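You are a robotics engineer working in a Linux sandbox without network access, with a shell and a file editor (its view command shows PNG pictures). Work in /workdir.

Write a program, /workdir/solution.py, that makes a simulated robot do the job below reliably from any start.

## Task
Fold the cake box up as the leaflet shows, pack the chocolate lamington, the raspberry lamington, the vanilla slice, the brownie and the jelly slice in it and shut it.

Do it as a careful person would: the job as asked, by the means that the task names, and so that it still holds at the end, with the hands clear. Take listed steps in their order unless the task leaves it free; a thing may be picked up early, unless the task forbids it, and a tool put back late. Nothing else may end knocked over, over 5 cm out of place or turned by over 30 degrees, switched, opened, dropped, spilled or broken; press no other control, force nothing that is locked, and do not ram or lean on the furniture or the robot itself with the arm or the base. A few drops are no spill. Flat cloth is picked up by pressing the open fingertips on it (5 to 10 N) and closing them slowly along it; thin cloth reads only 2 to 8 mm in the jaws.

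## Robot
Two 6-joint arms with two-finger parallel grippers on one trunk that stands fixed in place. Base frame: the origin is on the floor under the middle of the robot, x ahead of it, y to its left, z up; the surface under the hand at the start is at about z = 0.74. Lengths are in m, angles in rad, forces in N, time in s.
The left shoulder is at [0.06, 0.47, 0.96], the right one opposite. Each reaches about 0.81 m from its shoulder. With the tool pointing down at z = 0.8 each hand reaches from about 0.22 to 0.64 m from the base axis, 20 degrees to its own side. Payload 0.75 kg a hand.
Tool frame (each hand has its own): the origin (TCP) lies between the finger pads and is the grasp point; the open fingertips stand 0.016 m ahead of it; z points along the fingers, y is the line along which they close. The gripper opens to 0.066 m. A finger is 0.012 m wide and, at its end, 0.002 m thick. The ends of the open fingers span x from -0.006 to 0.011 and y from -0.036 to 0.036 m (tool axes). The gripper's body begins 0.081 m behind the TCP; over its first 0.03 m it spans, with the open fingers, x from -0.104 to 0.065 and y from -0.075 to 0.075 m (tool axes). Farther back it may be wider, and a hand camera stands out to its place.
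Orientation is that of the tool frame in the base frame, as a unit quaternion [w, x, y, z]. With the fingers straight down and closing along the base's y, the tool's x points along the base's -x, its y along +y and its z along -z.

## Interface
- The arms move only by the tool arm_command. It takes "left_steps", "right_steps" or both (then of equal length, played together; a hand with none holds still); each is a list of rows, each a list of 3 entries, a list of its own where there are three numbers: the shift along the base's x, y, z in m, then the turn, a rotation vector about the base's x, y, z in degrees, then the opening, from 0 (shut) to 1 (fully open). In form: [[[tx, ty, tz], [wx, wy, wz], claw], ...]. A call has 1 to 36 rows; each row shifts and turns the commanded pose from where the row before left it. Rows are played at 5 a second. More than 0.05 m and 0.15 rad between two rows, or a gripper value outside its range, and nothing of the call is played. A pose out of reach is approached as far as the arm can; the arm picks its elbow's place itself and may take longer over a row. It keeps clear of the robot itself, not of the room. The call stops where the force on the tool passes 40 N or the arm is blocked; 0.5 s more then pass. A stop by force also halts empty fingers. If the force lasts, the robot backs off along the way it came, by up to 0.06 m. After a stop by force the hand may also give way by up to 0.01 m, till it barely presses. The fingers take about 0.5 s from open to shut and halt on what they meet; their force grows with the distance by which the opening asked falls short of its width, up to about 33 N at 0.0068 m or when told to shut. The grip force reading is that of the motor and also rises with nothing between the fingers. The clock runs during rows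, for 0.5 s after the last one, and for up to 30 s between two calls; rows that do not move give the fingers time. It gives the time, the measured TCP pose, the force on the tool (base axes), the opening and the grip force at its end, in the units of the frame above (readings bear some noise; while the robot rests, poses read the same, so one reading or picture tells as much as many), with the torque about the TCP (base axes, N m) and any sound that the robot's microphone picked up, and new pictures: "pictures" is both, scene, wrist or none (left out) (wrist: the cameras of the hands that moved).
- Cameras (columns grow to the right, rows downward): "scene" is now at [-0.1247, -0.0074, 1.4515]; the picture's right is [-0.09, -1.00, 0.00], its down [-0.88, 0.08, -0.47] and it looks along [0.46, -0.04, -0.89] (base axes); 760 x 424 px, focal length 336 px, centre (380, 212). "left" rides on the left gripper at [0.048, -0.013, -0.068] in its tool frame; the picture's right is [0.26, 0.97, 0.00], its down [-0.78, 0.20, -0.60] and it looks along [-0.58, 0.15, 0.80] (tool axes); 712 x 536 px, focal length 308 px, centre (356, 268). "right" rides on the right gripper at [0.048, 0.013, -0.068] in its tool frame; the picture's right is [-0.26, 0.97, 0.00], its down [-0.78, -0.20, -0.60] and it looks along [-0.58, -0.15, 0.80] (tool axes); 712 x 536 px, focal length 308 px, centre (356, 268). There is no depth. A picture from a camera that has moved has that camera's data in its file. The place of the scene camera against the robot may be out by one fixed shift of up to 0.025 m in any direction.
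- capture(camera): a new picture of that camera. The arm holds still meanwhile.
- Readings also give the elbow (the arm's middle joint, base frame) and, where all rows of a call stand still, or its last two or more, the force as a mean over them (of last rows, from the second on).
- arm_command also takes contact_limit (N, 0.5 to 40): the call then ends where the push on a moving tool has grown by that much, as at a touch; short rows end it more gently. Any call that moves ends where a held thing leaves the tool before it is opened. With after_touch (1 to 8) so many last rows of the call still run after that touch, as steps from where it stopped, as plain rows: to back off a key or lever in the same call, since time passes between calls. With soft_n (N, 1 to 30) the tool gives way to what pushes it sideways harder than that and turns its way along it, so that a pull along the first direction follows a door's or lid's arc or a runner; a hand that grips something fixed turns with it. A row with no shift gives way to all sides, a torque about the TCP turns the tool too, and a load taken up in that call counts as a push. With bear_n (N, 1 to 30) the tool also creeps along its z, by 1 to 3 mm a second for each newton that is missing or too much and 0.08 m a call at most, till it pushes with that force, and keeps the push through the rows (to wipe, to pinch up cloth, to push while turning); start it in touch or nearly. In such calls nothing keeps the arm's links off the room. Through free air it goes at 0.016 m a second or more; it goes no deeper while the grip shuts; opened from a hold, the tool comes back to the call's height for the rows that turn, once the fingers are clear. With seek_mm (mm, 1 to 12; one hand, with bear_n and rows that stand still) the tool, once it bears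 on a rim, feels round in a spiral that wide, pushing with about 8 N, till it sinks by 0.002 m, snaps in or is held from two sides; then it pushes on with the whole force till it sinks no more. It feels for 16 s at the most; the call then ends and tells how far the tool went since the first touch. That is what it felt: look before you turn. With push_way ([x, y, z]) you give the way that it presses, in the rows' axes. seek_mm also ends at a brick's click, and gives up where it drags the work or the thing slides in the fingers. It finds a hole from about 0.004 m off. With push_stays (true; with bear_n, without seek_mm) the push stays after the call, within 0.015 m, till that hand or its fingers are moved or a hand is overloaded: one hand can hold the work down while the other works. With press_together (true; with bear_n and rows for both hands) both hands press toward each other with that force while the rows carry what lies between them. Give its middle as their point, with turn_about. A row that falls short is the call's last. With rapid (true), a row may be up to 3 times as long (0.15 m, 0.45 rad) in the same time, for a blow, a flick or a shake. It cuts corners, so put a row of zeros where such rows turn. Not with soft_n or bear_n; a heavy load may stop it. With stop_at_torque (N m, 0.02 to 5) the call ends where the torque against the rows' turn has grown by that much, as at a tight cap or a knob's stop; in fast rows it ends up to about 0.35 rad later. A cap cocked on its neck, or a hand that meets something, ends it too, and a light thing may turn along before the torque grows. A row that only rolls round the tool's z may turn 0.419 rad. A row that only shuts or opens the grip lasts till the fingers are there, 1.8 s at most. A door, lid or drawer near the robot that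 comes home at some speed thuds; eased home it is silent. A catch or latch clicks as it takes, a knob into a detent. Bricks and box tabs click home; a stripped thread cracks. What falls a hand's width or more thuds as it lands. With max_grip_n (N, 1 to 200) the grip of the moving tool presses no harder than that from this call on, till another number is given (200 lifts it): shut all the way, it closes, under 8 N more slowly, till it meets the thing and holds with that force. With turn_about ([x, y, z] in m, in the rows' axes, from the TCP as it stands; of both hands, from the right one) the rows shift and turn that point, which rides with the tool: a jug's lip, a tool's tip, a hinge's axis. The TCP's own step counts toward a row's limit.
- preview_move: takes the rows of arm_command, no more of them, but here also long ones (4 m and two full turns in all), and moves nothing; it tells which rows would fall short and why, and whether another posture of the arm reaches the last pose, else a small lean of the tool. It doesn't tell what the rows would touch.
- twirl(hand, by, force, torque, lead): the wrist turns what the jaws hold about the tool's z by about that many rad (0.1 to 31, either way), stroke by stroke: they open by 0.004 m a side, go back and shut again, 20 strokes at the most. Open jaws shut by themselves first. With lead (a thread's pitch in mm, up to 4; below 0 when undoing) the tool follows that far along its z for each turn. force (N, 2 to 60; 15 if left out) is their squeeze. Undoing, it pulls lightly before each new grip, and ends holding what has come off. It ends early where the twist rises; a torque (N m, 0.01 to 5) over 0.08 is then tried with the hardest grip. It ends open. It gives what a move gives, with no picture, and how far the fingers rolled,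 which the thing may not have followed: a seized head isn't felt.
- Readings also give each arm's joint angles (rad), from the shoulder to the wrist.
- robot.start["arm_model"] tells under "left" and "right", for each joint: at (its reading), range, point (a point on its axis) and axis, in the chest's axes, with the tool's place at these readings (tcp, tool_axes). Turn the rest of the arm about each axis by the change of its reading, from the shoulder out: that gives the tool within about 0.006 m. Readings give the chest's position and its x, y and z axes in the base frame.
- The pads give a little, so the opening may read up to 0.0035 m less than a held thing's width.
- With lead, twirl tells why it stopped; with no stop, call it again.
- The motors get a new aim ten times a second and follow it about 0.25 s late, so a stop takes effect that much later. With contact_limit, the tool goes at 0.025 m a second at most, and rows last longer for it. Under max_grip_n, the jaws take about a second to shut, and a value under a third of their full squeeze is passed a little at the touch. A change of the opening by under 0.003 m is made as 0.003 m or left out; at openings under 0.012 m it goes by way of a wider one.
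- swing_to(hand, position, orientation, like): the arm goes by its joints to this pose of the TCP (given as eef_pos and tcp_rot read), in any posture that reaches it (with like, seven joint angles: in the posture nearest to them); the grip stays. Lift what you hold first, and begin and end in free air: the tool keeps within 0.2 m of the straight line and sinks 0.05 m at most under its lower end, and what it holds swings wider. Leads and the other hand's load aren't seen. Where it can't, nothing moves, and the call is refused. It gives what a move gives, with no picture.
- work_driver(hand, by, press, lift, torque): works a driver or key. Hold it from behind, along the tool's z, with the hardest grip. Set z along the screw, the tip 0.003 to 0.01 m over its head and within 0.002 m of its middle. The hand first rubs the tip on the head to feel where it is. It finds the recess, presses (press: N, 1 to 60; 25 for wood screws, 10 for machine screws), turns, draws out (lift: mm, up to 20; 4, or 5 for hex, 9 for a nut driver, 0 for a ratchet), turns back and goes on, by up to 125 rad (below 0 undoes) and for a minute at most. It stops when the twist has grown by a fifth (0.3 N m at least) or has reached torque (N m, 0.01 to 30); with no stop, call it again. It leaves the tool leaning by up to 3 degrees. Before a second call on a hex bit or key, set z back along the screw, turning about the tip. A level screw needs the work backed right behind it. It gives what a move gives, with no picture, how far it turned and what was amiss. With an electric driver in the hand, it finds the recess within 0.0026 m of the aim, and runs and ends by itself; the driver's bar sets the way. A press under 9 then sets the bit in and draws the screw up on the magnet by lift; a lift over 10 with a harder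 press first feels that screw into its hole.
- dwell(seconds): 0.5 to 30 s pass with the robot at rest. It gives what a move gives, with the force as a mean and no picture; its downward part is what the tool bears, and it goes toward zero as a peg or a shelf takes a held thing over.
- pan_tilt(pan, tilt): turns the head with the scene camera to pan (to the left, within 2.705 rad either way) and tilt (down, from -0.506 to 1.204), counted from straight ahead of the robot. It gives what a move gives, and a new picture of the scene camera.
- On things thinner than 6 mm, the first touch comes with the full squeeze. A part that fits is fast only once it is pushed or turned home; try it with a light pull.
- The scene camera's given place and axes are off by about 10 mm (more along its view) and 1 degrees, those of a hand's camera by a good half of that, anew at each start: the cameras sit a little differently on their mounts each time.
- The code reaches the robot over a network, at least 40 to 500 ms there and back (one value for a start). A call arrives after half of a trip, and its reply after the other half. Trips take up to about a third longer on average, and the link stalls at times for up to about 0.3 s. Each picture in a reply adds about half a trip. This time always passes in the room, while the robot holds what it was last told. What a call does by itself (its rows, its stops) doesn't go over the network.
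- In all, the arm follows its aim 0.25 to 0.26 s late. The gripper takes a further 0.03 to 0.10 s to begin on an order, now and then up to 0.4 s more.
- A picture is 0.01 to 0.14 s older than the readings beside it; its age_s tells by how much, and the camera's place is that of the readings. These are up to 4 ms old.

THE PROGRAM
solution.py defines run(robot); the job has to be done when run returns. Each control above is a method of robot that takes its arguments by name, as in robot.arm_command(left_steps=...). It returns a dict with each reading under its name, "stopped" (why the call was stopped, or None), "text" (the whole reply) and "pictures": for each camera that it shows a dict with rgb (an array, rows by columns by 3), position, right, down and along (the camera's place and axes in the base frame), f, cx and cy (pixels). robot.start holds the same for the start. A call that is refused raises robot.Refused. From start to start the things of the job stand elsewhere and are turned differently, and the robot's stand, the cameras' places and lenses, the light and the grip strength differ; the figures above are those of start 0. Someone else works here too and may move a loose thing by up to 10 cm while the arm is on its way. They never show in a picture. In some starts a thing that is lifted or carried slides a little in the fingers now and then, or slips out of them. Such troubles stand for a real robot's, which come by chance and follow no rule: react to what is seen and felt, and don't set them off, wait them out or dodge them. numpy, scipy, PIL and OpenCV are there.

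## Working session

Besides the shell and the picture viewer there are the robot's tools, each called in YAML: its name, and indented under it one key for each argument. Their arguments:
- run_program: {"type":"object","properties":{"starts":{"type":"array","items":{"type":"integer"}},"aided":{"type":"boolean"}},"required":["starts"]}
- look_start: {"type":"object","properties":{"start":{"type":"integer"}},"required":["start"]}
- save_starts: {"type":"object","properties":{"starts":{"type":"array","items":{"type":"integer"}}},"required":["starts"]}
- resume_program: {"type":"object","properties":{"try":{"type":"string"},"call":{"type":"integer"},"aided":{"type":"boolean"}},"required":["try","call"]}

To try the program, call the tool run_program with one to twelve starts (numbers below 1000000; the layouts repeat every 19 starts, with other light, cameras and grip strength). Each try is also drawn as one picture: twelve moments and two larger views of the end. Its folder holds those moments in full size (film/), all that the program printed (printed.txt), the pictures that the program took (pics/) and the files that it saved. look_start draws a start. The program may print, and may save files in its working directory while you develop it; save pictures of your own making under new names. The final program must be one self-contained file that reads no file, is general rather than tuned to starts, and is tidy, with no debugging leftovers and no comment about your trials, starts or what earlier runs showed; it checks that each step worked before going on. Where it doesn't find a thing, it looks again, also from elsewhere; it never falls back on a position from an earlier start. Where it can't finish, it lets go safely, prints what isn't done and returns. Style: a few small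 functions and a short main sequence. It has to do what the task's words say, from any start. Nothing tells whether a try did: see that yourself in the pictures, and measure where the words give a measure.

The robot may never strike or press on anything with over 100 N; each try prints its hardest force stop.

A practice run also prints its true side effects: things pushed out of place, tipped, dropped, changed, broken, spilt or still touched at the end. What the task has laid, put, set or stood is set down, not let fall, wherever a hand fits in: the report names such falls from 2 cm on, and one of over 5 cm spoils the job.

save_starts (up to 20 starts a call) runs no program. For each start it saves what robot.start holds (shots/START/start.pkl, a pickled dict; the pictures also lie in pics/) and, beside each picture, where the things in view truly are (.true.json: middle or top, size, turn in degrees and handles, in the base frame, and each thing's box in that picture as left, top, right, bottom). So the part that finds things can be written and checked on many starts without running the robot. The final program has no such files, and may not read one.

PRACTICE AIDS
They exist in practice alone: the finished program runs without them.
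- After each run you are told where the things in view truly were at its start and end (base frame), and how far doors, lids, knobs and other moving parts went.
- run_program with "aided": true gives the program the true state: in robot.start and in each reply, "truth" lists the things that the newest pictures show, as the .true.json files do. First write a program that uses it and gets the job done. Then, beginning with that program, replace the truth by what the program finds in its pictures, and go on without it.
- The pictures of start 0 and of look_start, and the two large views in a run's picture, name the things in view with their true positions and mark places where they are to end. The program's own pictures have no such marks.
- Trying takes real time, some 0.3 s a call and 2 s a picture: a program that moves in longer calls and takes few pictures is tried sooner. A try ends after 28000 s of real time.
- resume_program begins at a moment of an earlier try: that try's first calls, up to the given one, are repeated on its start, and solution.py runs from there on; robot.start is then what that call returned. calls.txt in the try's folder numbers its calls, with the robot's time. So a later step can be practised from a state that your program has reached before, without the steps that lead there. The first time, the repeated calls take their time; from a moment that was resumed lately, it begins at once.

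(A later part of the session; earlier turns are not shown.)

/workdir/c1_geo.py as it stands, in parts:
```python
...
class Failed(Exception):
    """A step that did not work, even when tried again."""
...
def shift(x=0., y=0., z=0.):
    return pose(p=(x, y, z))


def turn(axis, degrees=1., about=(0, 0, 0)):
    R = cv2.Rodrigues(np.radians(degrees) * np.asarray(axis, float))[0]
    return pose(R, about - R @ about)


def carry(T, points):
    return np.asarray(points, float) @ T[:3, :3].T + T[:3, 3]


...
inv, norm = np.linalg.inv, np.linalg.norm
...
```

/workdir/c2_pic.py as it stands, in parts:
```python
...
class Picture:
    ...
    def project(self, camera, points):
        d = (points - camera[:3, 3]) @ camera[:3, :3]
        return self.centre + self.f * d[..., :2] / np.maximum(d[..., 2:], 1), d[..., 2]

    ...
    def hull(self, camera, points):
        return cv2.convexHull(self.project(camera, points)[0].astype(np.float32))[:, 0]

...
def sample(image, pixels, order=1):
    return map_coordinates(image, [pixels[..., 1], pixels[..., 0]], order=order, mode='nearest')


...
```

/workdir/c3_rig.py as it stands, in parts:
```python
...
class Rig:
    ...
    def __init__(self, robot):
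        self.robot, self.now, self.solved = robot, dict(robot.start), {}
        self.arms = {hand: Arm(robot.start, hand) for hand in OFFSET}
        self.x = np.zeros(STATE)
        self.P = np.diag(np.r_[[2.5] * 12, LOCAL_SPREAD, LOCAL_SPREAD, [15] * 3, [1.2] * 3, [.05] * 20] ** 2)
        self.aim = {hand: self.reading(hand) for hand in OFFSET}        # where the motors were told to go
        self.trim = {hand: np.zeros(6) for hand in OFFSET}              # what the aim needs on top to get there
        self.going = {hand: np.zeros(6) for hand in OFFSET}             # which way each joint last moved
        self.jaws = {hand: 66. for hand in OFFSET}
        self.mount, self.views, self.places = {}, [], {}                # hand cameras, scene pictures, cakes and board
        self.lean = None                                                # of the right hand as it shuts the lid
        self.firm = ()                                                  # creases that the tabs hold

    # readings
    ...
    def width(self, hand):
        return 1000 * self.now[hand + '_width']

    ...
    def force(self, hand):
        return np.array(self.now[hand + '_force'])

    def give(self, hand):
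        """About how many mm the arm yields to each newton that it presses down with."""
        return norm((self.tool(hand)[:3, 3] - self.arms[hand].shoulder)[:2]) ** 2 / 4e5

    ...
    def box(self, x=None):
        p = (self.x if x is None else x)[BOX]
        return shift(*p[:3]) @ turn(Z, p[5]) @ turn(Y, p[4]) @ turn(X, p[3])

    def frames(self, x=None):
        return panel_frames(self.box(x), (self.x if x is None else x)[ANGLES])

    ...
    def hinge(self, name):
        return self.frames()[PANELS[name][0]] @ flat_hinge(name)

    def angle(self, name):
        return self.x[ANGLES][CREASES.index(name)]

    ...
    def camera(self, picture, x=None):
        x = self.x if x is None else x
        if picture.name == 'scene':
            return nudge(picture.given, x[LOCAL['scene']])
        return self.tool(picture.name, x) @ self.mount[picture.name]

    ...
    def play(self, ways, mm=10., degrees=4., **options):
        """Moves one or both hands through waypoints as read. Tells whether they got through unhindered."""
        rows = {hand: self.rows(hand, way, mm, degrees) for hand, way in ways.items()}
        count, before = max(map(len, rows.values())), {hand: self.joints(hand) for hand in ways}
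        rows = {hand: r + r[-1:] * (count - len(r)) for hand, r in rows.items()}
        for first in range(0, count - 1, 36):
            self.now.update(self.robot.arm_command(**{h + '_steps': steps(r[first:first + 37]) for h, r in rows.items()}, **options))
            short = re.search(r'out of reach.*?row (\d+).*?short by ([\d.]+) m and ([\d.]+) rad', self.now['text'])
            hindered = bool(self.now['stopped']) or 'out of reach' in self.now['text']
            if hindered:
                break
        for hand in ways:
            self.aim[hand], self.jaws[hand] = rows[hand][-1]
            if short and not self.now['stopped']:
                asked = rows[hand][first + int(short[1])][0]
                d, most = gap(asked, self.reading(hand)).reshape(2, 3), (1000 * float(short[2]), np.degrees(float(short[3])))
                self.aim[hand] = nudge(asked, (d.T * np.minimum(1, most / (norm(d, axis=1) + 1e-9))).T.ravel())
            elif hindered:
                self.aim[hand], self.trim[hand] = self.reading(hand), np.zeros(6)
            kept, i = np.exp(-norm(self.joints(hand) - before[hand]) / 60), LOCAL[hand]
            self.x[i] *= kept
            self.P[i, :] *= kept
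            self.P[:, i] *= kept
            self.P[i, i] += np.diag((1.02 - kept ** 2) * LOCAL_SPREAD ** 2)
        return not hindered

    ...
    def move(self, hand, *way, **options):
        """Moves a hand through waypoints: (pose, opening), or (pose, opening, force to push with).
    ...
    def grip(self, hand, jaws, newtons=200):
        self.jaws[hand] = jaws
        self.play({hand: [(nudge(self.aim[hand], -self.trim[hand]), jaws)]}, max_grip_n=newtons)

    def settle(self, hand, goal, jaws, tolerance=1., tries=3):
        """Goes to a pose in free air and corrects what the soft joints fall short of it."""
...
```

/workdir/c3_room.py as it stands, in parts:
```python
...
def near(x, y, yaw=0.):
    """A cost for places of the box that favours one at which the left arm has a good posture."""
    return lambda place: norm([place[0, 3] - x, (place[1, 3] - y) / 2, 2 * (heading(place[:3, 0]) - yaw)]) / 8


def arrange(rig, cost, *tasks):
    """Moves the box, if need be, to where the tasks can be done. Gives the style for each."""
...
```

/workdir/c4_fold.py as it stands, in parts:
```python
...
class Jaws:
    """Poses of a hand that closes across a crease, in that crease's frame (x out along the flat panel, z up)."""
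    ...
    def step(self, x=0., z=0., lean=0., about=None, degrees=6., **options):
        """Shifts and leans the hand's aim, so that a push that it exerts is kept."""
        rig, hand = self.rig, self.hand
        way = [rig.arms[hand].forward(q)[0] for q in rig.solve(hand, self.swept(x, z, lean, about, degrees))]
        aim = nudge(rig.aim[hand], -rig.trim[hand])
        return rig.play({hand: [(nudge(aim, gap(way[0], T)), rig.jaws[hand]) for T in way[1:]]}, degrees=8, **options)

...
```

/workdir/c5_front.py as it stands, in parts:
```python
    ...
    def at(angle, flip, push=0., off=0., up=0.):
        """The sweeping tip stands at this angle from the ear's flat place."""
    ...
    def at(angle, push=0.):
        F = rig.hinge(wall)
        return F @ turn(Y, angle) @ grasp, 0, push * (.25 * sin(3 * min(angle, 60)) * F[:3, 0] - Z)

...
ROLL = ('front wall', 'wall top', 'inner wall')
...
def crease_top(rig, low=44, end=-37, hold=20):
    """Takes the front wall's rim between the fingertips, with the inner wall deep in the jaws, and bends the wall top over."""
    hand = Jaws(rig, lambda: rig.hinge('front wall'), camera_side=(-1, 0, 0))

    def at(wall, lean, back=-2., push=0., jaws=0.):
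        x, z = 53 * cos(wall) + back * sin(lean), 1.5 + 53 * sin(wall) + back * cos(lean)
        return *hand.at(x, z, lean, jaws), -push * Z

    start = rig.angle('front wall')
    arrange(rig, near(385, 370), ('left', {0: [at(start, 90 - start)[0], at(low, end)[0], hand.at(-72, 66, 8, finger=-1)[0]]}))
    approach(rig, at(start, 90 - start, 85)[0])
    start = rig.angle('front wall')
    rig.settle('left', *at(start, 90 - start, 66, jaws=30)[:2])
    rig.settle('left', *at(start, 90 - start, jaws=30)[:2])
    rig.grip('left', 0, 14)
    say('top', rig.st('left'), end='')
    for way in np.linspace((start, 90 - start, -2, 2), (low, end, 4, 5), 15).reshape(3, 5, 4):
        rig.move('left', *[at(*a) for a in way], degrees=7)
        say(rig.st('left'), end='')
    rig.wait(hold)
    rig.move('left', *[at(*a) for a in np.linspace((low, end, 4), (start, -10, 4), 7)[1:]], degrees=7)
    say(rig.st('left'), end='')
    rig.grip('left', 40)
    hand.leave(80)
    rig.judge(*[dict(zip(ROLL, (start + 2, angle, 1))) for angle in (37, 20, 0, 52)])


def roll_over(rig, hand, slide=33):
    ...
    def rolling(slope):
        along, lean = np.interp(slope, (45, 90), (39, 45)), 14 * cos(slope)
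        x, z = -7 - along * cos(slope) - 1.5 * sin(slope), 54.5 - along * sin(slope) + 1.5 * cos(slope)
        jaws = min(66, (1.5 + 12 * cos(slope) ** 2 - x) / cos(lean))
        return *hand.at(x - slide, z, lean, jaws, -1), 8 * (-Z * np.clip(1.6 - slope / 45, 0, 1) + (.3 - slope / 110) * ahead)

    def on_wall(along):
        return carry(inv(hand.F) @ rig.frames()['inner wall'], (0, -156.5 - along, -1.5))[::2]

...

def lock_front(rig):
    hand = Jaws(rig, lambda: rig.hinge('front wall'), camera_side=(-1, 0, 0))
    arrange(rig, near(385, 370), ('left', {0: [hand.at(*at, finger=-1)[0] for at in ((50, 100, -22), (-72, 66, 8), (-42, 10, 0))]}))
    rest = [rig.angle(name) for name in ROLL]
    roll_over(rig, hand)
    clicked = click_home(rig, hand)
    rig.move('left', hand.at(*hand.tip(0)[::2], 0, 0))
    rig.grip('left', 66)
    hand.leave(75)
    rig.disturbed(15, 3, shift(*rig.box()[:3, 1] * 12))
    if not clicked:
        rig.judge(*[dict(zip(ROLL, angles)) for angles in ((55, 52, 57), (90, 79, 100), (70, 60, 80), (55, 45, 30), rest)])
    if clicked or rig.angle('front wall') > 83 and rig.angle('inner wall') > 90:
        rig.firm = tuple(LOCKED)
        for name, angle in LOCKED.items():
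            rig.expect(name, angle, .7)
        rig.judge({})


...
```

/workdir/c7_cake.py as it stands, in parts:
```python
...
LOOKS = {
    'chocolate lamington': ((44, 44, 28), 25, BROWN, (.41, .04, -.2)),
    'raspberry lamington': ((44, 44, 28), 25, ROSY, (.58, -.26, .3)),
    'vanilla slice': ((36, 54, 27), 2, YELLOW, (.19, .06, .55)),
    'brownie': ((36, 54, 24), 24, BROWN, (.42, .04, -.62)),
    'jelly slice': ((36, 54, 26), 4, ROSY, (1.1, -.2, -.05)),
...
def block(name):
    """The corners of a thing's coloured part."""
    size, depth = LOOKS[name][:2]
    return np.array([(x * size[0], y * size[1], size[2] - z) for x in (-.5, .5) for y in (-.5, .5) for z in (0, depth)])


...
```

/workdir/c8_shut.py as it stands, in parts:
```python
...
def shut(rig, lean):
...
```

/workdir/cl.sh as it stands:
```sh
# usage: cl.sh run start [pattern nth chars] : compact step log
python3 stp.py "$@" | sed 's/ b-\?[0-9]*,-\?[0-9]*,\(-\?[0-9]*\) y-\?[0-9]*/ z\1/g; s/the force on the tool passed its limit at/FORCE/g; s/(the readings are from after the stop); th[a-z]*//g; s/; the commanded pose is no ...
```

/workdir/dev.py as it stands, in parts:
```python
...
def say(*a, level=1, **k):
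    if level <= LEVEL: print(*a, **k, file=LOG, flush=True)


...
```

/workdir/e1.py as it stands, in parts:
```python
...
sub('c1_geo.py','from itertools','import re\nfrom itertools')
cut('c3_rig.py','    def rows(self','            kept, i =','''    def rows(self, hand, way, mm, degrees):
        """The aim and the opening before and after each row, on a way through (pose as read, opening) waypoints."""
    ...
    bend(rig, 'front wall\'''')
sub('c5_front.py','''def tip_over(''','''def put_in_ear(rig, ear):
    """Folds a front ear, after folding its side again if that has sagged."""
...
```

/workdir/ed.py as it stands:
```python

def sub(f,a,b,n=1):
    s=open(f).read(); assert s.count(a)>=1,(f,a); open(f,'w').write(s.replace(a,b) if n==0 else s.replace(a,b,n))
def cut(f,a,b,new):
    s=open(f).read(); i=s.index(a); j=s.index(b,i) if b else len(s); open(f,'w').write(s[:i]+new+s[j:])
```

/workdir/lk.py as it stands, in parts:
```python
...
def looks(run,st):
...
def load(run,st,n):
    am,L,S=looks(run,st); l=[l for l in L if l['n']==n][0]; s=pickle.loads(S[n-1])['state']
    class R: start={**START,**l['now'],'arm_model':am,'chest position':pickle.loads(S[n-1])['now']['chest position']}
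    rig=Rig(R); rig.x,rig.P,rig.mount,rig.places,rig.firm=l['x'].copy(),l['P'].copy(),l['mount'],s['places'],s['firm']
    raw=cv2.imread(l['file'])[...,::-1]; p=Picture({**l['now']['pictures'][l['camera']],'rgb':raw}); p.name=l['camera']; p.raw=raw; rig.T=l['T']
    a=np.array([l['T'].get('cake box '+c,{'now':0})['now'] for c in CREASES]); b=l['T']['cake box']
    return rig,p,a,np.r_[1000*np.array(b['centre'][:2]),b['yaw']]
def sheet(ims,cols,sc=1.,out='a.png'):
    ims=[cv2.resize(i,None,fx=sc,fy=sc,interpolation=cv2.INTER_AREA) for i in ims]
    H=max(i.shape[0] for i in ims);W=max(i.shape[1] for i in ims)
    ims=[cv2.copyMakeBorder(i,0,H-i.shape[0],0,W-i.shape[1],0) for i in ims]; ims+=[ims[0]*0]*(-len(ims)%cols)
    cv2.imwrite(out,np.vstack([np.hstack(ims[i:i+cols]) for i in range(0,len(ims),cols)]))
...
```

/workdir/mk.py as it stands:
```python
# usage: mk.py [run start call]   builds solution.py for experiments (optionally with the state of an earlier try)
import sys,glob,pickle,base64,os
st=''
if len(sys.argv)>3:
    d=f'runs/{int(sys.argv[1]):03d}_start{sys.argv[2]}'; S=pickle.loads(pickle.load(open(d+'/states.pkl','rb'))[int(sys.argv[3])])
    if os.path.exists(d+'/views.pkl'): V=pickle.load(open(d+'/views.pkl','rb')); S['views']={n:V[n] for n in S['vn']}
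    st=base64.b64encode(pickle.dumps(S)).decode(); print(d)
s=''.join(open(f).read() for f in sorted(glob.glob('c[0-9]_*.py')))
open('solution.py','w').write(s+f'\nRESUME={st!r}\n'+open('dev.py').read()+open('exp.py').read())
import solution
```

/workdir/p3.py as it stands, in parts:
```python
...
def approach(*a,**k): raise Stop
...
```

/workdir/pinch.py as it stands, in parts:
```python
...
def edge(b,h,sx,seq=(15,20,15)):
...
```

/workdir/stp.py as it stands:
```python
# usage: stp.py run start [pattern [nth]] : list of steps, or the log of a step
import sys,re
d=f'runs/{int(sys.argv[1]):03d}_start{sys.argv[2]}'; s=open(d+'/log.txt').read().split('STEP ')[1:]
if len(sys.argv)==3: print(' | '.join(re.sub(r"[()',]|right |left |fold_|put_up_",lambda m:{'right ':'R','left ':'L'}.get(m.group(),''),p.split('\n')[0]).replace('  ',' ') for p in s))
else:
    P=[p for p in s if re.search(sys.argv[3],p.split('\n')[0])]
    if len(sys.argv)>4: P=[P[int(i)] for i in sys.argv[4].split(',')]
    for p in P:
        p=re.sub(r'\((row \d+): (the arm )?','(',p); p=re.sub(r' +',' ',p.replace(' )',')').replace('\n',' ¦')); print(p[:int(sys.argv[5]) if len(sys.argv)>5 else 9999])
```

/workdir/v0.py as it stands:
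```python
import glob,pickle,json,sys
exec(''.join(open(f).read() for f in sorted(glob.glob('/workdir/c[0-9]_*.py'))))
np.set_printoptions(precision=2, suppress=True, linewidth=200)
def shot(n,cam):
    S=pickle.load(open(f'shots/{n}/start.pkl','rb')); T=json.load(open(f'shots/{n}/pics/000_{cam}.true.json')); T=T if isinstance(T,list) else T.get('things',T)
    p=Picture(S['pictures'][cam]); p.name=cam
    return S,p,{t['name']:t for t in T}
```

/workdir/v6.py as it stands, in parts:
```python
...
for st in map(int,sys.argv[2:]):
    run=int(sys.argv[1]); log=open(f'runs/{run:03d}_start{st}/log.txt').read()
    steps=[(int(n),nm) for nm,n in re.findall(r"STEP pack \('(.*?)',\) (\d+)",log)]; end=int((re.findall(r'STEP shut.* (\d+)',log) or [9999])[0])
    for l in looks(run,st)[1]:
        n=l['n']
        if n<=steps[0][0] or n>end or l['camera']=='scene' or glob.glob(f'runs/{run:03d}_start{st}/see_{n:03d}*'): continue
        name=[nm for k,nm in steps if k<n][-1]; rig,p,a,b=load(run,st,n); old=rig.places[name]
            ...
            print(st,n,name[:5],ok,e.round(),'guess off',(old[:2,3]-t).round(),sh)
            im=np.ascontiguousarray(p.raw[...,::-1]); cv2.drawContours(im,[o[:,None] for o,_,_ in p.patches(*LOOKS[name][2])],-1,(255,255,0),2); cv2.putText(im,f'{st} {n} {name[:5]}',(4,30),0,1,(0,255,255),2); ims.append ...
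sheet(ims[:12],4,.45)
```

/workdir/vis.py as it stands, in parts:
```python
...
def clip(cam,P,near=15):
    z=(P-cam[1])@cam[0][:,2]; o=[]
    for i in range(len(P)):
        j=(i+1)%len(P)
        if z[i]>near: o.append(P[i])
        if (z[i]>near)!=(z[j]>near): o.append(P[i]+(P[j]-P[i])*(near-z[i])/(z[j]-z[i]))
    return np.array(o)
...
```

View /workdir/runs/061_start18/film.png

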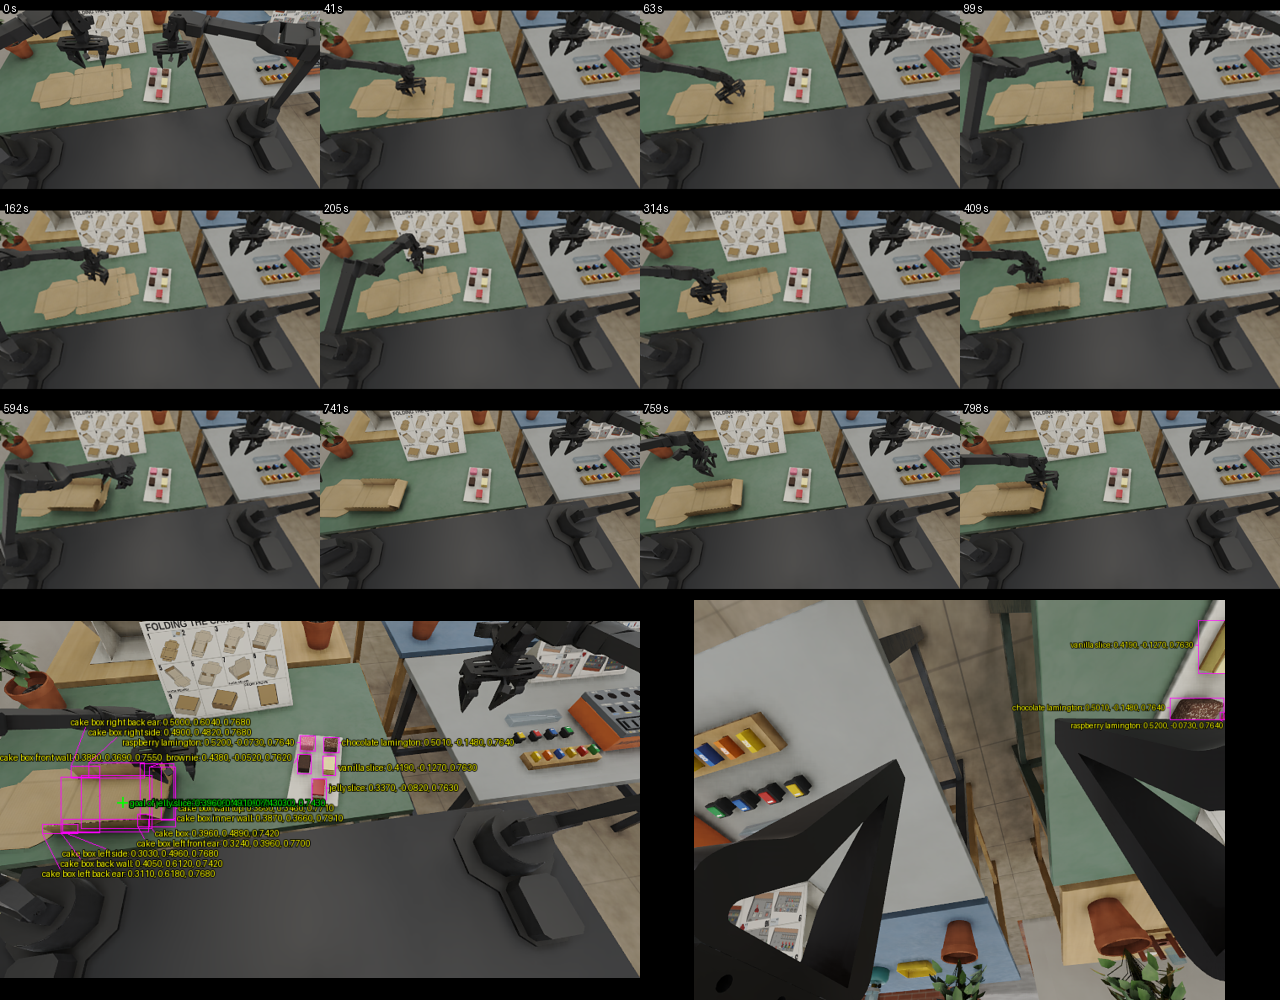

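```bash
cd /workdir; cat > e2.py <<'EOF'
from ed import *
cut('c5_front.py','    def on_wall(along):','def lock_front','''    def edge():
        return carry(inv(hand.F) @ rig.frames()['inner wall'], (0, -205.5, -1.5))[::2]

    approach(rig, hand.at(*edge() + (25, 24), -22, finger=-1)[0])
    ahead, first, level = rig.box()[:3, 1], np.r_[edge() + (13, -6), -22], np.array([-39 - slide, 66, 8])
    rig.settle('left', *hand.at(*first + [4, 0, 0], finger=-1))
    say('lock', rig.st('left'), end='')
    for u in np.linspace(0, 1, 7)[1:]:
        rig.move('left', (*hand.at(*first + np.array([u, min(1, 1.15 * u), u]) * (level - first), finger=-1), 2 * ahead - 3 * Z), mm=6)
    say(rig.st('left'), end='')
    for slope in (6, -12, 12, -6, 15, 30, 45, 60, 75, 90):
        rig.move('left', rolling(slope), mm=5)
        say(rig.st('left'), end='')


def click_home(rig, hand):
    """Works the tabs along the floor by easing and shutting the jaws, and rocks them into their slots. Tells whether they click."""
    rig.grip('left', 0)
    for lean in (-10, 4, -14) * 4:
        for _ in range(10):
            say(rig.st('left'), end='')
            if rig.width('left') < 11 or 'click' in rig.now['text']:
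                break
            rig.grip('left', rig.width('left') + 6)
            rig.grip('left', 0)
        if 'click' not in rig.now['text']:
            hand.step(z=np.clip(8 - rig.force('left')[2], -3, 3) * -rig.give('left'), lean=lean - hand.lean(), degrees=3)
            say('rock', rig.st('left'), end='')
        if 'click' in rig.now['text']:
            return True
    return False


''')
sub('c5_front.py','''    hand = Jaws(rig, lambda: rig.hinge('front wall'), camera_side=(-1, 0, 0))
    arrange(rig, near(385, 370), ('left', {0: [hand.at(*at, finger=-1)[0] for at in ((50, 100, -22), (-72, 66, 8), (-42, 10, 0))]}))
    rest = [rig.angle(name) for name in ROLL]
''','''    hand, rest = Jaws(rig, lambda: rig.hinge('front wall'), camera_side=(-1, 0, 0)), [rig.angle(name) for name in ROLL]
    if sum(rest) > 150:
        raise Failed('the front wall has sprung out of its slots')
    arrange(rig, near(385, 370), ('left', {0: [hand.at(*at, finger=-1)[0] for at in ((50, 100, -22), (-72, 66, 8), (-42, 10, 0))]}))
''')
EOF
python3 e2.py; python3 mk.py 60 18 352
```

```text
runs/060_start18
```

resume_program:
  try: "060_start18"
  call: 352
  aided: true

```text
start 18: the program ran to its end; ended at 679 s after 36 calls; force stops 2, the hardest at 51 N; side effects: none; picture: runs/062_start18/film.png
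truly, at the start (base frame, m): cake box middle [0.5, 0.288, 0.741], turned 3.0 degrees; chocolate lamington middle [0.501, -0.148, 0.764], turned 76.0 degrees; cake box inside top [0.5, 0.29, 0.743], turned 3.0 degrees; raspberry lamington middle [0.52, -0.073, 0.764], turned 76.0 degrees; vanilla slice middle [0.419, -0.127, 0.763], turned 76.0 degrees; brownie middle [0.438, -0.052, 0.762], turned 76.0 degrees; jelly slice middle [0.337, -0.082, 0.763], turned 76.0 degrees; cake board middle [0.428, -0.09, 0.745], turned 76.0 degrees; cake box left front ear middle [0.387, 0.161, 0.741], turned to -0.0 degrees (shut 90.0, open 0.0); cake box left side middle [0.382, 0.283, 0.741], turned to 0.0 degrees (shut 90.0, open 0.0); cake box front wall middle [0.505, 0.165, 0.741], turned to -0.0 degrees (shut 90.0, open 0.0); cake box wall top middle [0.507, 0.135, 0.741], turned to -0.0 degrees (shut 90.0, open 0.0); cake box inner wall middle [0.508, 0.106, 0.741], turned to -0.0 degrees (shut 90.0, open 0.0); cake box left back ear middle [0.377, 0.406, 0.741], turned to 0.0 degrees (shut 90.0, open 0.0); cake box back wall middle [0.494, 0.412, 0.741], turned to -0.0 degrees (shut 90.0, open 0.0); cake box right front ear middle [0.623, 0.171, 0.741], turned to -0.0 degrees (shut 90.0, open 0.0)
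truly, at the end (base frame, m): cake box middle [0.391, 0.369, 0.742], turned -7.0 degrees; chocolate lamington middle [0.501, -0.148, 0.764], turned 76.0 degrees; cake box inside top [0.391, 0.371, 0.743], turned -7.0 degrees; raspberry lamington middle [0.52, -0.073, 0.764], turned 76.0 degrees; vanilla slice middle [0.419, -0.127, 0.763], turned 76.0 degrees; brownie middle [0.438, -0.052, 0.762], turned 76.0 degrees; jelly slice middle [0.337, -0.082, 0.763], turned 76.0 degrees; cake box wall top middle [0.379, 0.276, 0.795], turned to 79.5 degrees (shut 90.0, open 0.0); cake box inner wall middle [0.38, 0.28, 0.77], turned to 99.6 degrees (shut 90.0, open 0.0); cake box front wall middle [0.379, 0.273, 0.768], turned to 89.6 degrees (shut 90.0, open 0.0); cake box right side middle [0.482, 0.358, 0.768], turned to 88.9 degrees (shut 90.0, open 0.0); cake box left side middle [0.3, 0.38, 0.768], turned to 88.9 degrees (shut 90.0, open 0.0); cake box back wall middle [0.406, 0.491, 0.742], turned to -0.0 degrees (shut 90.0, open 0.0); cake box right back ear middle [0.498, 0.479, 0.768], turned to -0.9 degrees (shut 90.0, open 0.0); cake box left back ear middle [0.314, 0.502, 0.768], turned to -1.8 degrees (shut 90.0, open 0.0); cake box lid middle [0.421, 0.608, 0.741], turned to 0.0 degrees (shut 90.0, open 0.0)
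truly, parts that move: cake box left front ear turns from 90 (shut) to 0 (open) degrees: -0 at the start, -16.6 to 135.3 on the way, 89.6 at the end; cake box left side turns from 90 (shut) to 0 (open) degrees: 0 at the start, -0.1 to 142.1 on the way, 88.9 at the end; cake box front wall turns from 90 (shut) to 0 (open) degrees: -0 at the start, -3.5 to 91.9 on the way, 89.6 at the end; cake box wall top turns from 90 (shut) to 0 (open) degrees: -0 at the start, -0 to 93 on the way, 79.5 at the end; cake box inner wall turns from 90 (shut) to 0 (open) degrees: -0 at the start, -0.4 to 108 on the way, 99.6 at the end; cake box left back ear turns from 90 (shut) to 0 (open) degrees: 0 at the start, -17.1 to 34.5 on the way, -1.8 at the end; cake box back wall turns from 90 (shut) to 0 (open) degrees: -0 at the start, -3.1 to 0.3 on the way, -0 at the end; cake box right front ear turns from 90 (shut) to 0 (open) degrees: -0 at the start, -10.9 to 131.6 on the way, 89.6 at the end
05:08:03
RS=89 LS=89 RFE=90 LFE=90 LBE=-2 FW=90 WT=80 IW=100 real 73 cpu 2 calls 388
```

```bash
cd /workdir; sh cl.sh 62 18 lock
```

```text
lock_front () 352 ¦arrange [386.7 348.5] -> [386.7 348.5] -9 [0] 10 ¦ <354 s0.97 b4,6 y1 LBE=-2~7 FW=52~48 WT=41~52 LID=0~-4> <355 l0.97 b4,5 y1 LBE=-2~7 WT=41~50 LID=0~-4>lock [357](-0,-171,103 w66 g0 F1,-1,3 z0 RS=78 LS=82 RFE=78 LFE=81 LBE=-2 FW=52 WT=41) [363](0,-51,63 w65 g0 F0,-2,6 z-1 RS=82 RFE=107 LFE=104 FW=92 WT=62 IW=9) [364](0,-44,48 w62 g0 F-3,-1,14 z-1 RS=84 LS=84 WT=53 IW=41) [365](1,-35,54 w61 g0 F2,-2,-3 z0 RFE=94 LFE=94 FW=89 WT=60 IW=26) [366](-1,-39,38 w59 g1 F1,1,6 z-1 RS=87 LS=87 RFE=89 LFE=89 FW=86 WT=71 IW=43) [367](-2,-37,47 w59 g1 F-2,-1,-3 z0 WT=67 IW=32) [368](-1,-41,37 w59 g1 F-1,4,4 z-1 WT=71 IW=43) [369](-3,-47,29 w54 g1 F2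,-0,5 z-1 RS=88 LS=88 WT=82 IW=46) [370](-5,-52,23 w44 g1 F0,1,5 z-1 FW=88 WT=89) [371](-5,-58,18 w34 g1 F3,0,4 z-1 WT=87 IW=60) [372](-4,-66,14 w23 g3 F1,1,5 z0 WT=93 IW=68) [373](-1,-73,14 w22 g22 F0,4,12 z-1 WT=91 IW=71) [374](-1,-73,14 w22 g22 F-0,3,14 z-1) [376](-4,-79,12 w20 g19 F-0,-1,7 z-1 WT=82 IW=85) [378](-6,-80,11 w9 g19 F1,0,2 z0 FW=90 WT=72 IW=108)rock [379](-5,-81,10 w11 g22 F4,-2,10 z-1 WT=78 IW=103) [379](-5,-81,10 w11 g22 F4,-2,10 z-1) [381](-6,-79,8 w11 g22 F1,-1,3 z0) [383] heard: click, click ¦ [383](-6,-78,8 w11 g22 F-0,0,4 z0 WT=80 IW=101)judge 374: ¦ <388 s0.98 l1.00 b4,7 y1 LBE=-2~7 LID=0~-4 RW=1~4>
```

```bash
cd /workdir; cat > e2.py <<'EOF'
from ed import *
cut('c5_front.py','def click_home','def lock_front','''def click_home(rig, hand):
    """Works the tabs along the floor by easing and shutting the jaws, and rocks them till they click into their slots."""
    rig.clicked = False
    rig.grip('left', 0)
    for lean in (-10, 4, -14) * 4:
        for n in range(10):
            say(rig.st('left'), end='')
            if rig.clicked or rig.width('left') < 11.5 and (n or lean == -10):
                break
            rig.grip('left', rig.width('left') + 6)
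            rig.grip('left', 0)
        if rig.clicked:
            return
        hand.step(z=np.clip(8 - rig.force('left')[2], -3, 3) * -rig.give('left'), lean=lean - hand.lean(), degrees=3)
        say('rock', rig.st('left'), end='')


''')
sub('c5_front.py','clicked = click_home','click_home')
sub('c5_front.py','if not clicked:','if not rig.clicked:')
sub('c5_front.py','if clicked or rig.angle','if rig.clicked or rig.angle')
sub('c3_rig.py','''            short = re.search''','''            self.clicked |= 'click' in self.now['text']
            short = re.search''')
sub('c3_rig.py','''        self.firm = ()                                                  # creases that the tabs hold
''','''        self.clicked, self.firm = False, ()                             # the tabs, and the creases that they hold
''')
EOF
python3 e2.py; cat > v7.py <<'EOF'
exec(open('lk.py').read())
import re
ims=[]
for st in map(int,sys.argv[2:]):
    run=int(sys.argv[1]); log=open(f'runs/{run:03d}_start{st}/log.txt').read()
    steps=[(int(n),nm) for nm,n in re.findall(r"STEP pack \('(.*?)',\) (\d+)",log)]; end=int((re.findall(r'STEP shut.* (\d+)',log) or [9999])[0])
    for l in looks(run,st)[1]:
        n=l['n']
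        if n<=steps[0][0] or n>end or l['camera']=='scene' or glob.glob(f'runs/{run:03d}_start{st}/see_{n:03d}*'): continue
        name=[nm for k,nm in steps if k<n][-1]; rig,p,a,b=load(run,st,n); t=rig.T[name]
        c=1000*np.array(t['centre'])-[0,0,740]; c[:2]+=rig.box()[:2,3]-b[:2]; size=LOOKS[name][0]; T=shift(c[0],c[1],c[2]-size[2]/2)@turn(Z,t['yaw'])
        inbox=c[2]-size[2]/2<6; cam=rig.camera(p)
        g=np.array([(x*size[0],y*size[1],size[2]) for x in np.linspace(-.3,.3,12) for y in np.linspace(-.3,.3,12)]); uv=p.project(cam,carry(T,g))[0]
        col=np.array([sample(p.colour[...,i],uv) for i in range(3)]).T; dk=sample(p.dark.astype(float),uv).mean()
        print(st,n,name[:5],'BOX' if inbox else '   ',np.percentile(col,10,0),np.percentile(col,50,0),np.percentile(col,90,0),'dark %.1f'%dk)
        if inbox:
            im=np.ascontiguousarray(p.raw[...,::-1]); cv2.polylines(im,[p.hull(cam,carry(T,block(name))).astype(int)],True,(255,255,0),1); cv2.putText(im,f'{st} {n} {name[:5]}',(4,30),0,1,(0,255,255),2); ims.append(im)
sheet(ims[:16],4,.45)
EOF
python3 v7.py 60 1 10 15
```

```text
1 692 choco     [ 0.3 -0.1 -0.6] [ 0.5  0.  -0.4] [0.6 0.  0.1] dark 0.0
1 695 choco     [ 0.2 -0.1 -0.6] [ 0.4 -0.  -0.4] [0.6 0.  0.2] dark 0.0
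1 717 choco BOX [ 0.3 -0.1 -0.7] [ 0.5  0.  -0.6] [0.6 0.1 0.1] dark 0.0
1 723 raspb     [ 0.2 -0.3  0.2] [ 0.6 -0.3  0.2] [ 0.7 -0.1  0.4] dark 0.0
1 726 raspb     [ 0.  -0.3  0. ] [ 0.5 -0.2  0.2] [ 0.7 -0.   0.4] dark 0.0
1 732 raspb     [ 0.4 -0.3  0.2] [ 0.6 -0.3  0.3] [ 0.7 -0.2  0.4] dark 0.0
1 736 raspb     [ 0.4 -0.3  0.2] [ 0.6 -0.3  0.2] [ 0.7 -0.2  0.3] dark 0.0
1 758 raspb BOX [ 0.4 -0.3  0.2] [ 0.6 -0.3  0.2] [ 0.7 -0.2  0.4] dark 0.0
1 765 vanil     [0.2 0.1 0.4] [0.2 0.1 0.5] [0.2 0.1 0.5] dark 0.0
1 770 vanil     [0.2 0.1 0.4] [0.2 0.1 0.4] [0.2 0.1 0.5] dark 0.0
1 791 vanil BOX [0.1 0.1 0.3] [0.2 0.1 0.4] [0.2 0.1 0.4] dark 0.0
1 794 vanil BOX [0.2 0.1 0.3] [0.2 0.1 0.4] [0.2 0.1 0.4] dark 0.0
1 799 vanil BOX [0.1 0.1 0.2] [0.1 0.1 0.2] [0.1 0.2 0.3] dark 0.0
1 806 brown     [ 0.4  0.  -0.7] [ 0.4  0.  -0.7] [ 0.4  0.  -0.6] dark 0.0
1 811 brown     [ 0.4  0.  -0.8] [ 0.4  0.  -0.7] [ 0.4  0.  -0.7] dark 0.0
1 831 brown     [ 0.4  0.  -0.7] [ 0.4  0.  -0.7] [ 0.4  0.  -0.6] dark 0.0
1 837 brown     [ 0.4  0.  -0.8] [ 0.4  0.  -0.8] [ 0.4  0.1 -0.7] dark 0.0
1 842 brown     [ 0.4  0.  -0.9] [ 0.4  0.  -0.8] [ 0.5  0.1 -0.7] dark 0.0
1 863 brown BOX [ 0.4  0.  -0.9] [ 0.5  0.  -0.8] [ 0.5  0.1 -0.7] dark 0.3
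1 869 jelly     [ 0.7 -0.7 -0.5] [ 1.8 -0.3 -0.4] [ 2.5 -0.1  0.1] dark 0.0
1 874 jelly     [ 1.3 -0.7 -0.6] [ 2.2 -0.5 -0.5] [ 2.6 -0.2 -0.2] dark 0.0
1 895 jelly BOX [ 0.6 -0.5 -0.6] [ 1.6 -0.2 -0.4] [ 2.4 -0.1  0.1] dark 0.0
1 899 jelly BOX [ 0.7 -0.4 -0.6] [ 1.  -0.1 -0.3] [ 2.  -0.1 -0.1] dark 0.0
10 509 choco     [ 0.3 -0.1 -0.6] [ 0.5  0.  -0.5] [0.6 0.  0.2] dark 0.0
10 514 choco     [ 0.3 -0.1 -0.6] [ 0.5  0.  -0.5] [0.6 0.  0.2] dark 0.0
10 537 choco BOX [ 0.3 -0.1 -0.5] [ 0.5 -0.1 -0.3] [ 0.6 -0.   0.4] dark 0.0
10 545 choco BOX [ 0.  -0.   0.3] [ 0.  -0.   0.3] [ 0.  -0.   0.3] dark 0.0
10 552 choco BOX [0.2 0.2 0.6] [0.2 0.2 0.6] [0.2 0.2 0.6] dark 0.0
10 556 choco BOX [ 0.1 -0.1 -1.6] [ 0.1 -0.1 -1.5] [ 0.1 -0.  -1.5] dark 1.0
10 559 choco BOX [ 0.3 -0.  -0.4] [ 0.4 -0.  -0.1] [0.5 0.  0.1] dark 0.1
15 505 choco     [ 0.3 -0.1 -0.6] [ 0.4  0.  -0.3] [0.6 0.1 0.1] dark 0.0
15 509 choco     [ 0.2 -0.1 -0.7] [ 0.5 -0.  -0.5] [0.6 0.  0.2] dark 0.0
15 528 choco BOX [ 0.3 -0.1 -0.9] [ 0.4  0.  -0.6] [ 0.6  0.1 -0.1] dark 0.0
15 533 raspb     [ 0.5 -0.3  0.2] [ 0.7 -0.3  0.2] [ 0.7 -0.2  0.4] dark 0.0
15 538 raspb     [ 0.5 -0.4  0.2] [ 0.7 -0.3  0.2] [ 0.8 -0.2  0.4] dark 0.0
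15 561 raspb BOX [ 0.5 -0.4  0.1] [ 0.8 -0.3  0.1] [ 0.9 -0.2  0.3] dark 0.0
15 565 vanil     [0.2 0.1 0.5] [0.2 0.1 0.5] [0.2 0.1 0.5] dark 0.0
15 569 vanil     [0.2 0.1 0.5] [0.2 0.1 0.5] [0.2 0.1 0.6] dark 0.0
15 588 vanil BOX [0.2 0.1 0.4] [0.2 0.1 0.4] [0.2 0.1 0.5] dark 0.0
15 593 brown     [ 0.4 -0.  -0.8] [ 0.5  0.  -0.7] [ 0.5  0.  -0.6] dark 0.0
15 598 brown     [ 0.4 -0.  -0.8] [ 0.5  0.  -0.7] [ 0.5  0.  -0.6] dark 0.0
15 618 brown BOX [ 0.4 -0.  -1. ] [ 0.5  0.  -0.9] [ 0.5  0.  -0.8] dark 0.7
15 623 jelly     [ 1.8 -0.7 -0.5] [ 2.2 -0.5 -0.5] [ 2.5 -0.3 -0.4] dark 0.0
15 628 jelly     [ 1.3 -0.7 -0.6] [ 2.3 -0.5 -0.5] [ 2.6 -0.2 -0.2] dark 0.0
15 650 jelly BOX [ 1.6 -0.6 -0.6] [ 2.3 -0.5 -0.5] [ 2.5 -0.2 -0.3] dark 0.0
```

View /workdir/a.png

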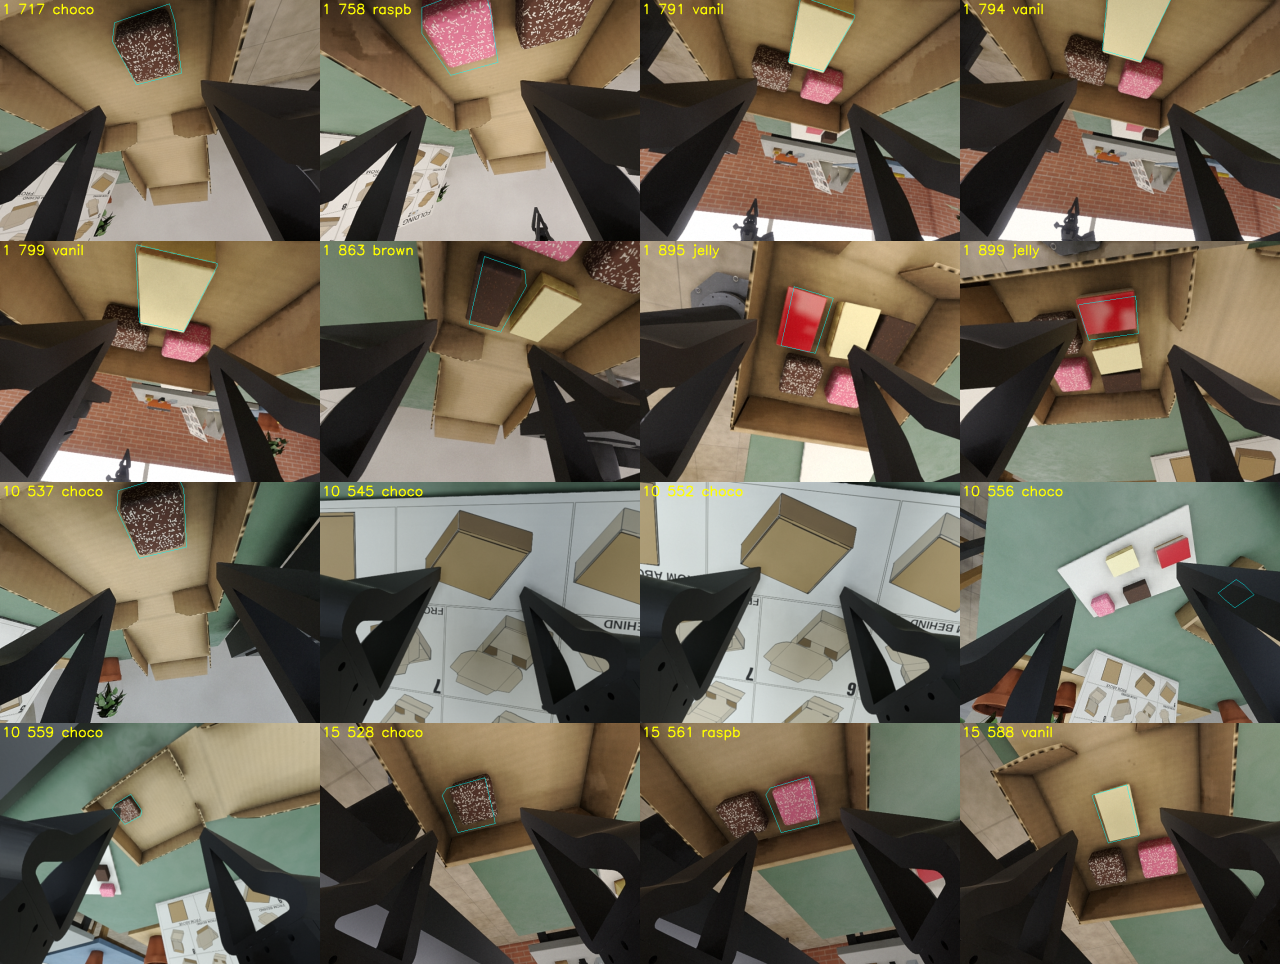

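```bash
cd /workdir; cat > v8.py <<'EOF'
exec(open('lk.py').read())
import re
np.set_printoptions(precision=2)
for st in map(int,sys.argv[2:]):
    run=int(sys.argv[1]); log=open(f'runs/{run:03d}_start{st}/log.txt').read()
    steps=[(int(n),nm) for nm,n in re.findall(r"STEP pack \('(.*?)',\) (\d+)",log)]; end=int((re.findall(r'STEP shut.* (\d+)',log) or [9999])[0])
    for l in looks(run,st)[1]:
        n=l['n']
        if n<=steps[0][0] or n>end: continue
        name='vanilla slice'; rig,p,a,b=load(run,st,n); t=rig.T[name]
        c=1000*np.array(t['centre'])-[0,0,740]; c[:2]+=rig.box()[:2,3]-b[:2]; size=LOOKS[name][0]; T=shift(c[0],c[1],c[2]-size[2]/2)@turn(Z,t['yaw'])
        inbox=c[2]-size[2]/2<6; cam=rig.camera(p)
        if not inbox: continue
        g=np.array([(x*size[0],y*size[1],size[2]) for x in np.linspace(-.3,.3,12) for y in np.linspace(-.3,.3,12)]); uv=p.project(cam,carry(T,g))[0]
        col=np.array([sample(p.colour[...,i],uv) for i in range(3)]).T; dk=sample(p.dark.astype(float),uv).mean()
        g=np.array([(x,y,3) for x in np.linspace(-80,80,12) for y in np.linspace(62,90,12)]); uv=p.project(cam,carry(rig.box(),g))[0]
        cc=np.array([sample(p.colour[...,i],uv) for i in range(3)]).T[sample(p.dark.astype(float),uv)<.1]
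        if dk<.1 and len(cc)>20: print(st,n,p.name[0],np.percentile(col,10,0),np.percentile(col,90,0),'card',np.percentile(cc,20,0),np.percentile(cc,80,0),'light %.2f'%(np.log(p.light)-(np.log(p.grey)-p.colour[...,2]).mean()))
EOF
python3 v8.py 60 1 15; sh cl.sh 60 10 pack 0
```

```text
1 791 l [0.15 0.11 0.34] [0.16 0.12 0.4 ] card [ 0.28  0.3  -0.51] [ 0.36  0.43 -0.2 ] light -0.20
1 794 l [0.15 0.11 0.32] [0.16 0.12 0.4 ] card [ 0.18  0.14 -0.71] [ 0.35  0.33 -0.08] light -0.21
1 799 l [0.13 0.14 0.19] [0.14 0.16 0.29] card [ 0.29  0.35 -0.7 ] [ 0.35  0.5  -0.37] light -0.30
1 801 s [0.18 0.04 0.61] [0.19 0.06 0.62] card [ 0.28  0.17 -0.2 ] [0.37 0.26 0.17] light 0.03
1 806 r [ 0.12  0.02 -0.2 ] [0.35 0.37 0.42] card [ 0.27  0.11 -0.09] [0.29 0.23 0.2 ] light -0.14
1 811 r [ 0.27  0.14 -0.1 ] [0.31 0.23 0.16] card [ 0.3   0.23 -0.19] [ 0.32  0.25 -0.06] light -0.05
1 818 s [0.19 0.04 0.63] [0.2  0.05 0.64] card [ 0.29  0.17 -0.17] [0.37 0.26 0.2 ] light 0.06
1 837 l [-0.03  0.03 -0.06] [-0.03  0.03 -0.06] card [-0.03 -0.   -0.06] [-0.01  0.03 -0.02] light -0.06
1 842 l [ 0.01  0.01 -0.01] [ 0.01  0.01 -0.01] card [ 0.01  0.01 -0.08] [ 0.01  0.01 -0.01] light -0.05
1 851 s [0.18 0.08 0.47] [0.19 0.09 0.5 ] card [ 0.29  0.21 -0.27] [0.37 0.29 0.06] light -0.00
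1 852 l [0.19 0.06 0.43] [0.2  0.08 0.46] card [ 0.28  0.15 -0.43] [0.39 0.27 0.09] light -0.07
1 863 l [0.19 0.06 0.47] [0.2  0.08 0.49] card [ 0.24  0.07 -0.62] [0.4  0.26 0.18] light 0.08
1 869 l [0.18 0.09 0.48] [0.18 0.1  0.5 ] card [ 0.2   0.09 -0.73] [0.41 0.28 0.39] light -0.06
1 874 l [0.18 0.08 0.49] [0.19 0.09 0.51] card [ 0.19  0.09 -0.69] [0.4  0.29 0.5 ] light -0.15
1 883 s [ 0.16 -0.14 -1.08] [ 0.2  -0.07 -0.74] card [ 0.25 -0.05 -0.78] [ 0.38  0.27 -0.09] light -0.06
1 884 l [ 0.17 -0.41 -0.87] [2.26 0.09 0.42] card [ 0.28  0.21 -0.34] [ 0.36  0.29 -0.01] light -0.08
1 899 l [0.15 0.1  0.35] [0.16 0.11 0.37] card [ 0.28  0.27 -0.63] [ 0.36  0.33 -0.19] light -0.06
1 901 s [0.18 0.05 0.57] [0.19 0.07 0.6 ] card [ 0.28  0.16 -0.25] [0.38 0.27 0.14] light 0.03
15 588 r [0.2  0.09 0.41] [0.21 0.1  0.46] card [ 0.31  0.19 -0.14] [0.36 0.24 0.11] light 0.02
15 607 s [0.25 0.04 0.63] [0.25 0.05 0.68] card [ 0.36  0.13 -0.02] [0.42 0.19 0.3 ] light 0.32
15 608 r [0.22 0.07 0.51] [0.22 0.08 0.55] card [ 0.29  0.1  -0.09] [0.39 0.22 0.27] light 0.03
15 618 r [0.22 0.07 0.52] [0.22 0.08 0.56] card [ 0.31  0.08 -0.34] [0.4  0.21 0.24] light 0.10
15 623 r [-0.06  0.08 -0.31] [-0.06  0.08 -0.31] card [-0.06  0.08 -0.31] [-0.06  0.08 -0.31] light -0.02
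15 628 r [-0.04  0.04 -0.19] [-0.04  0.04 -0.19] card [-0.04  0.04 -0.19] [-0.04  0.04 -0.19] light -0.04
15 638 r [0.22 0.06 0.51] [0.22 0.08 0.57] card [ 0.33  0.19 -0.16] [0.4  0.24 0.17] light 0.11
pack ('chocolate lamington',) 501 ¦pack chocolate lamington right (90, 24) 0 4.2 [310.4 144. 3. ] <504 r0.99 b-1,2 y0 LW=101~106>spot [12.6 3.5 1.2]spot [1.3 0.1 0.5] [521](116,-345,21 w39 g6 F-8,-4,2 z-1) <524 s0.97 b-1,2 y0 LW=101~106> <525 r0.98 b-2,0 y0 LW=101~106> [525](-41,-46,76 w38 g4 F-6,-12,1 z-1) [528](-36,-40,75 w38 g4 F3,4,-4 z-1) [531](-34,-41,23 w38 g4 F-6,-12,1 z-1) [533](-34,-39,15 w38 g4 F1,1,2 z-1) <539 s0.97 b-2,1 y0 LW=101~106> ¦
```

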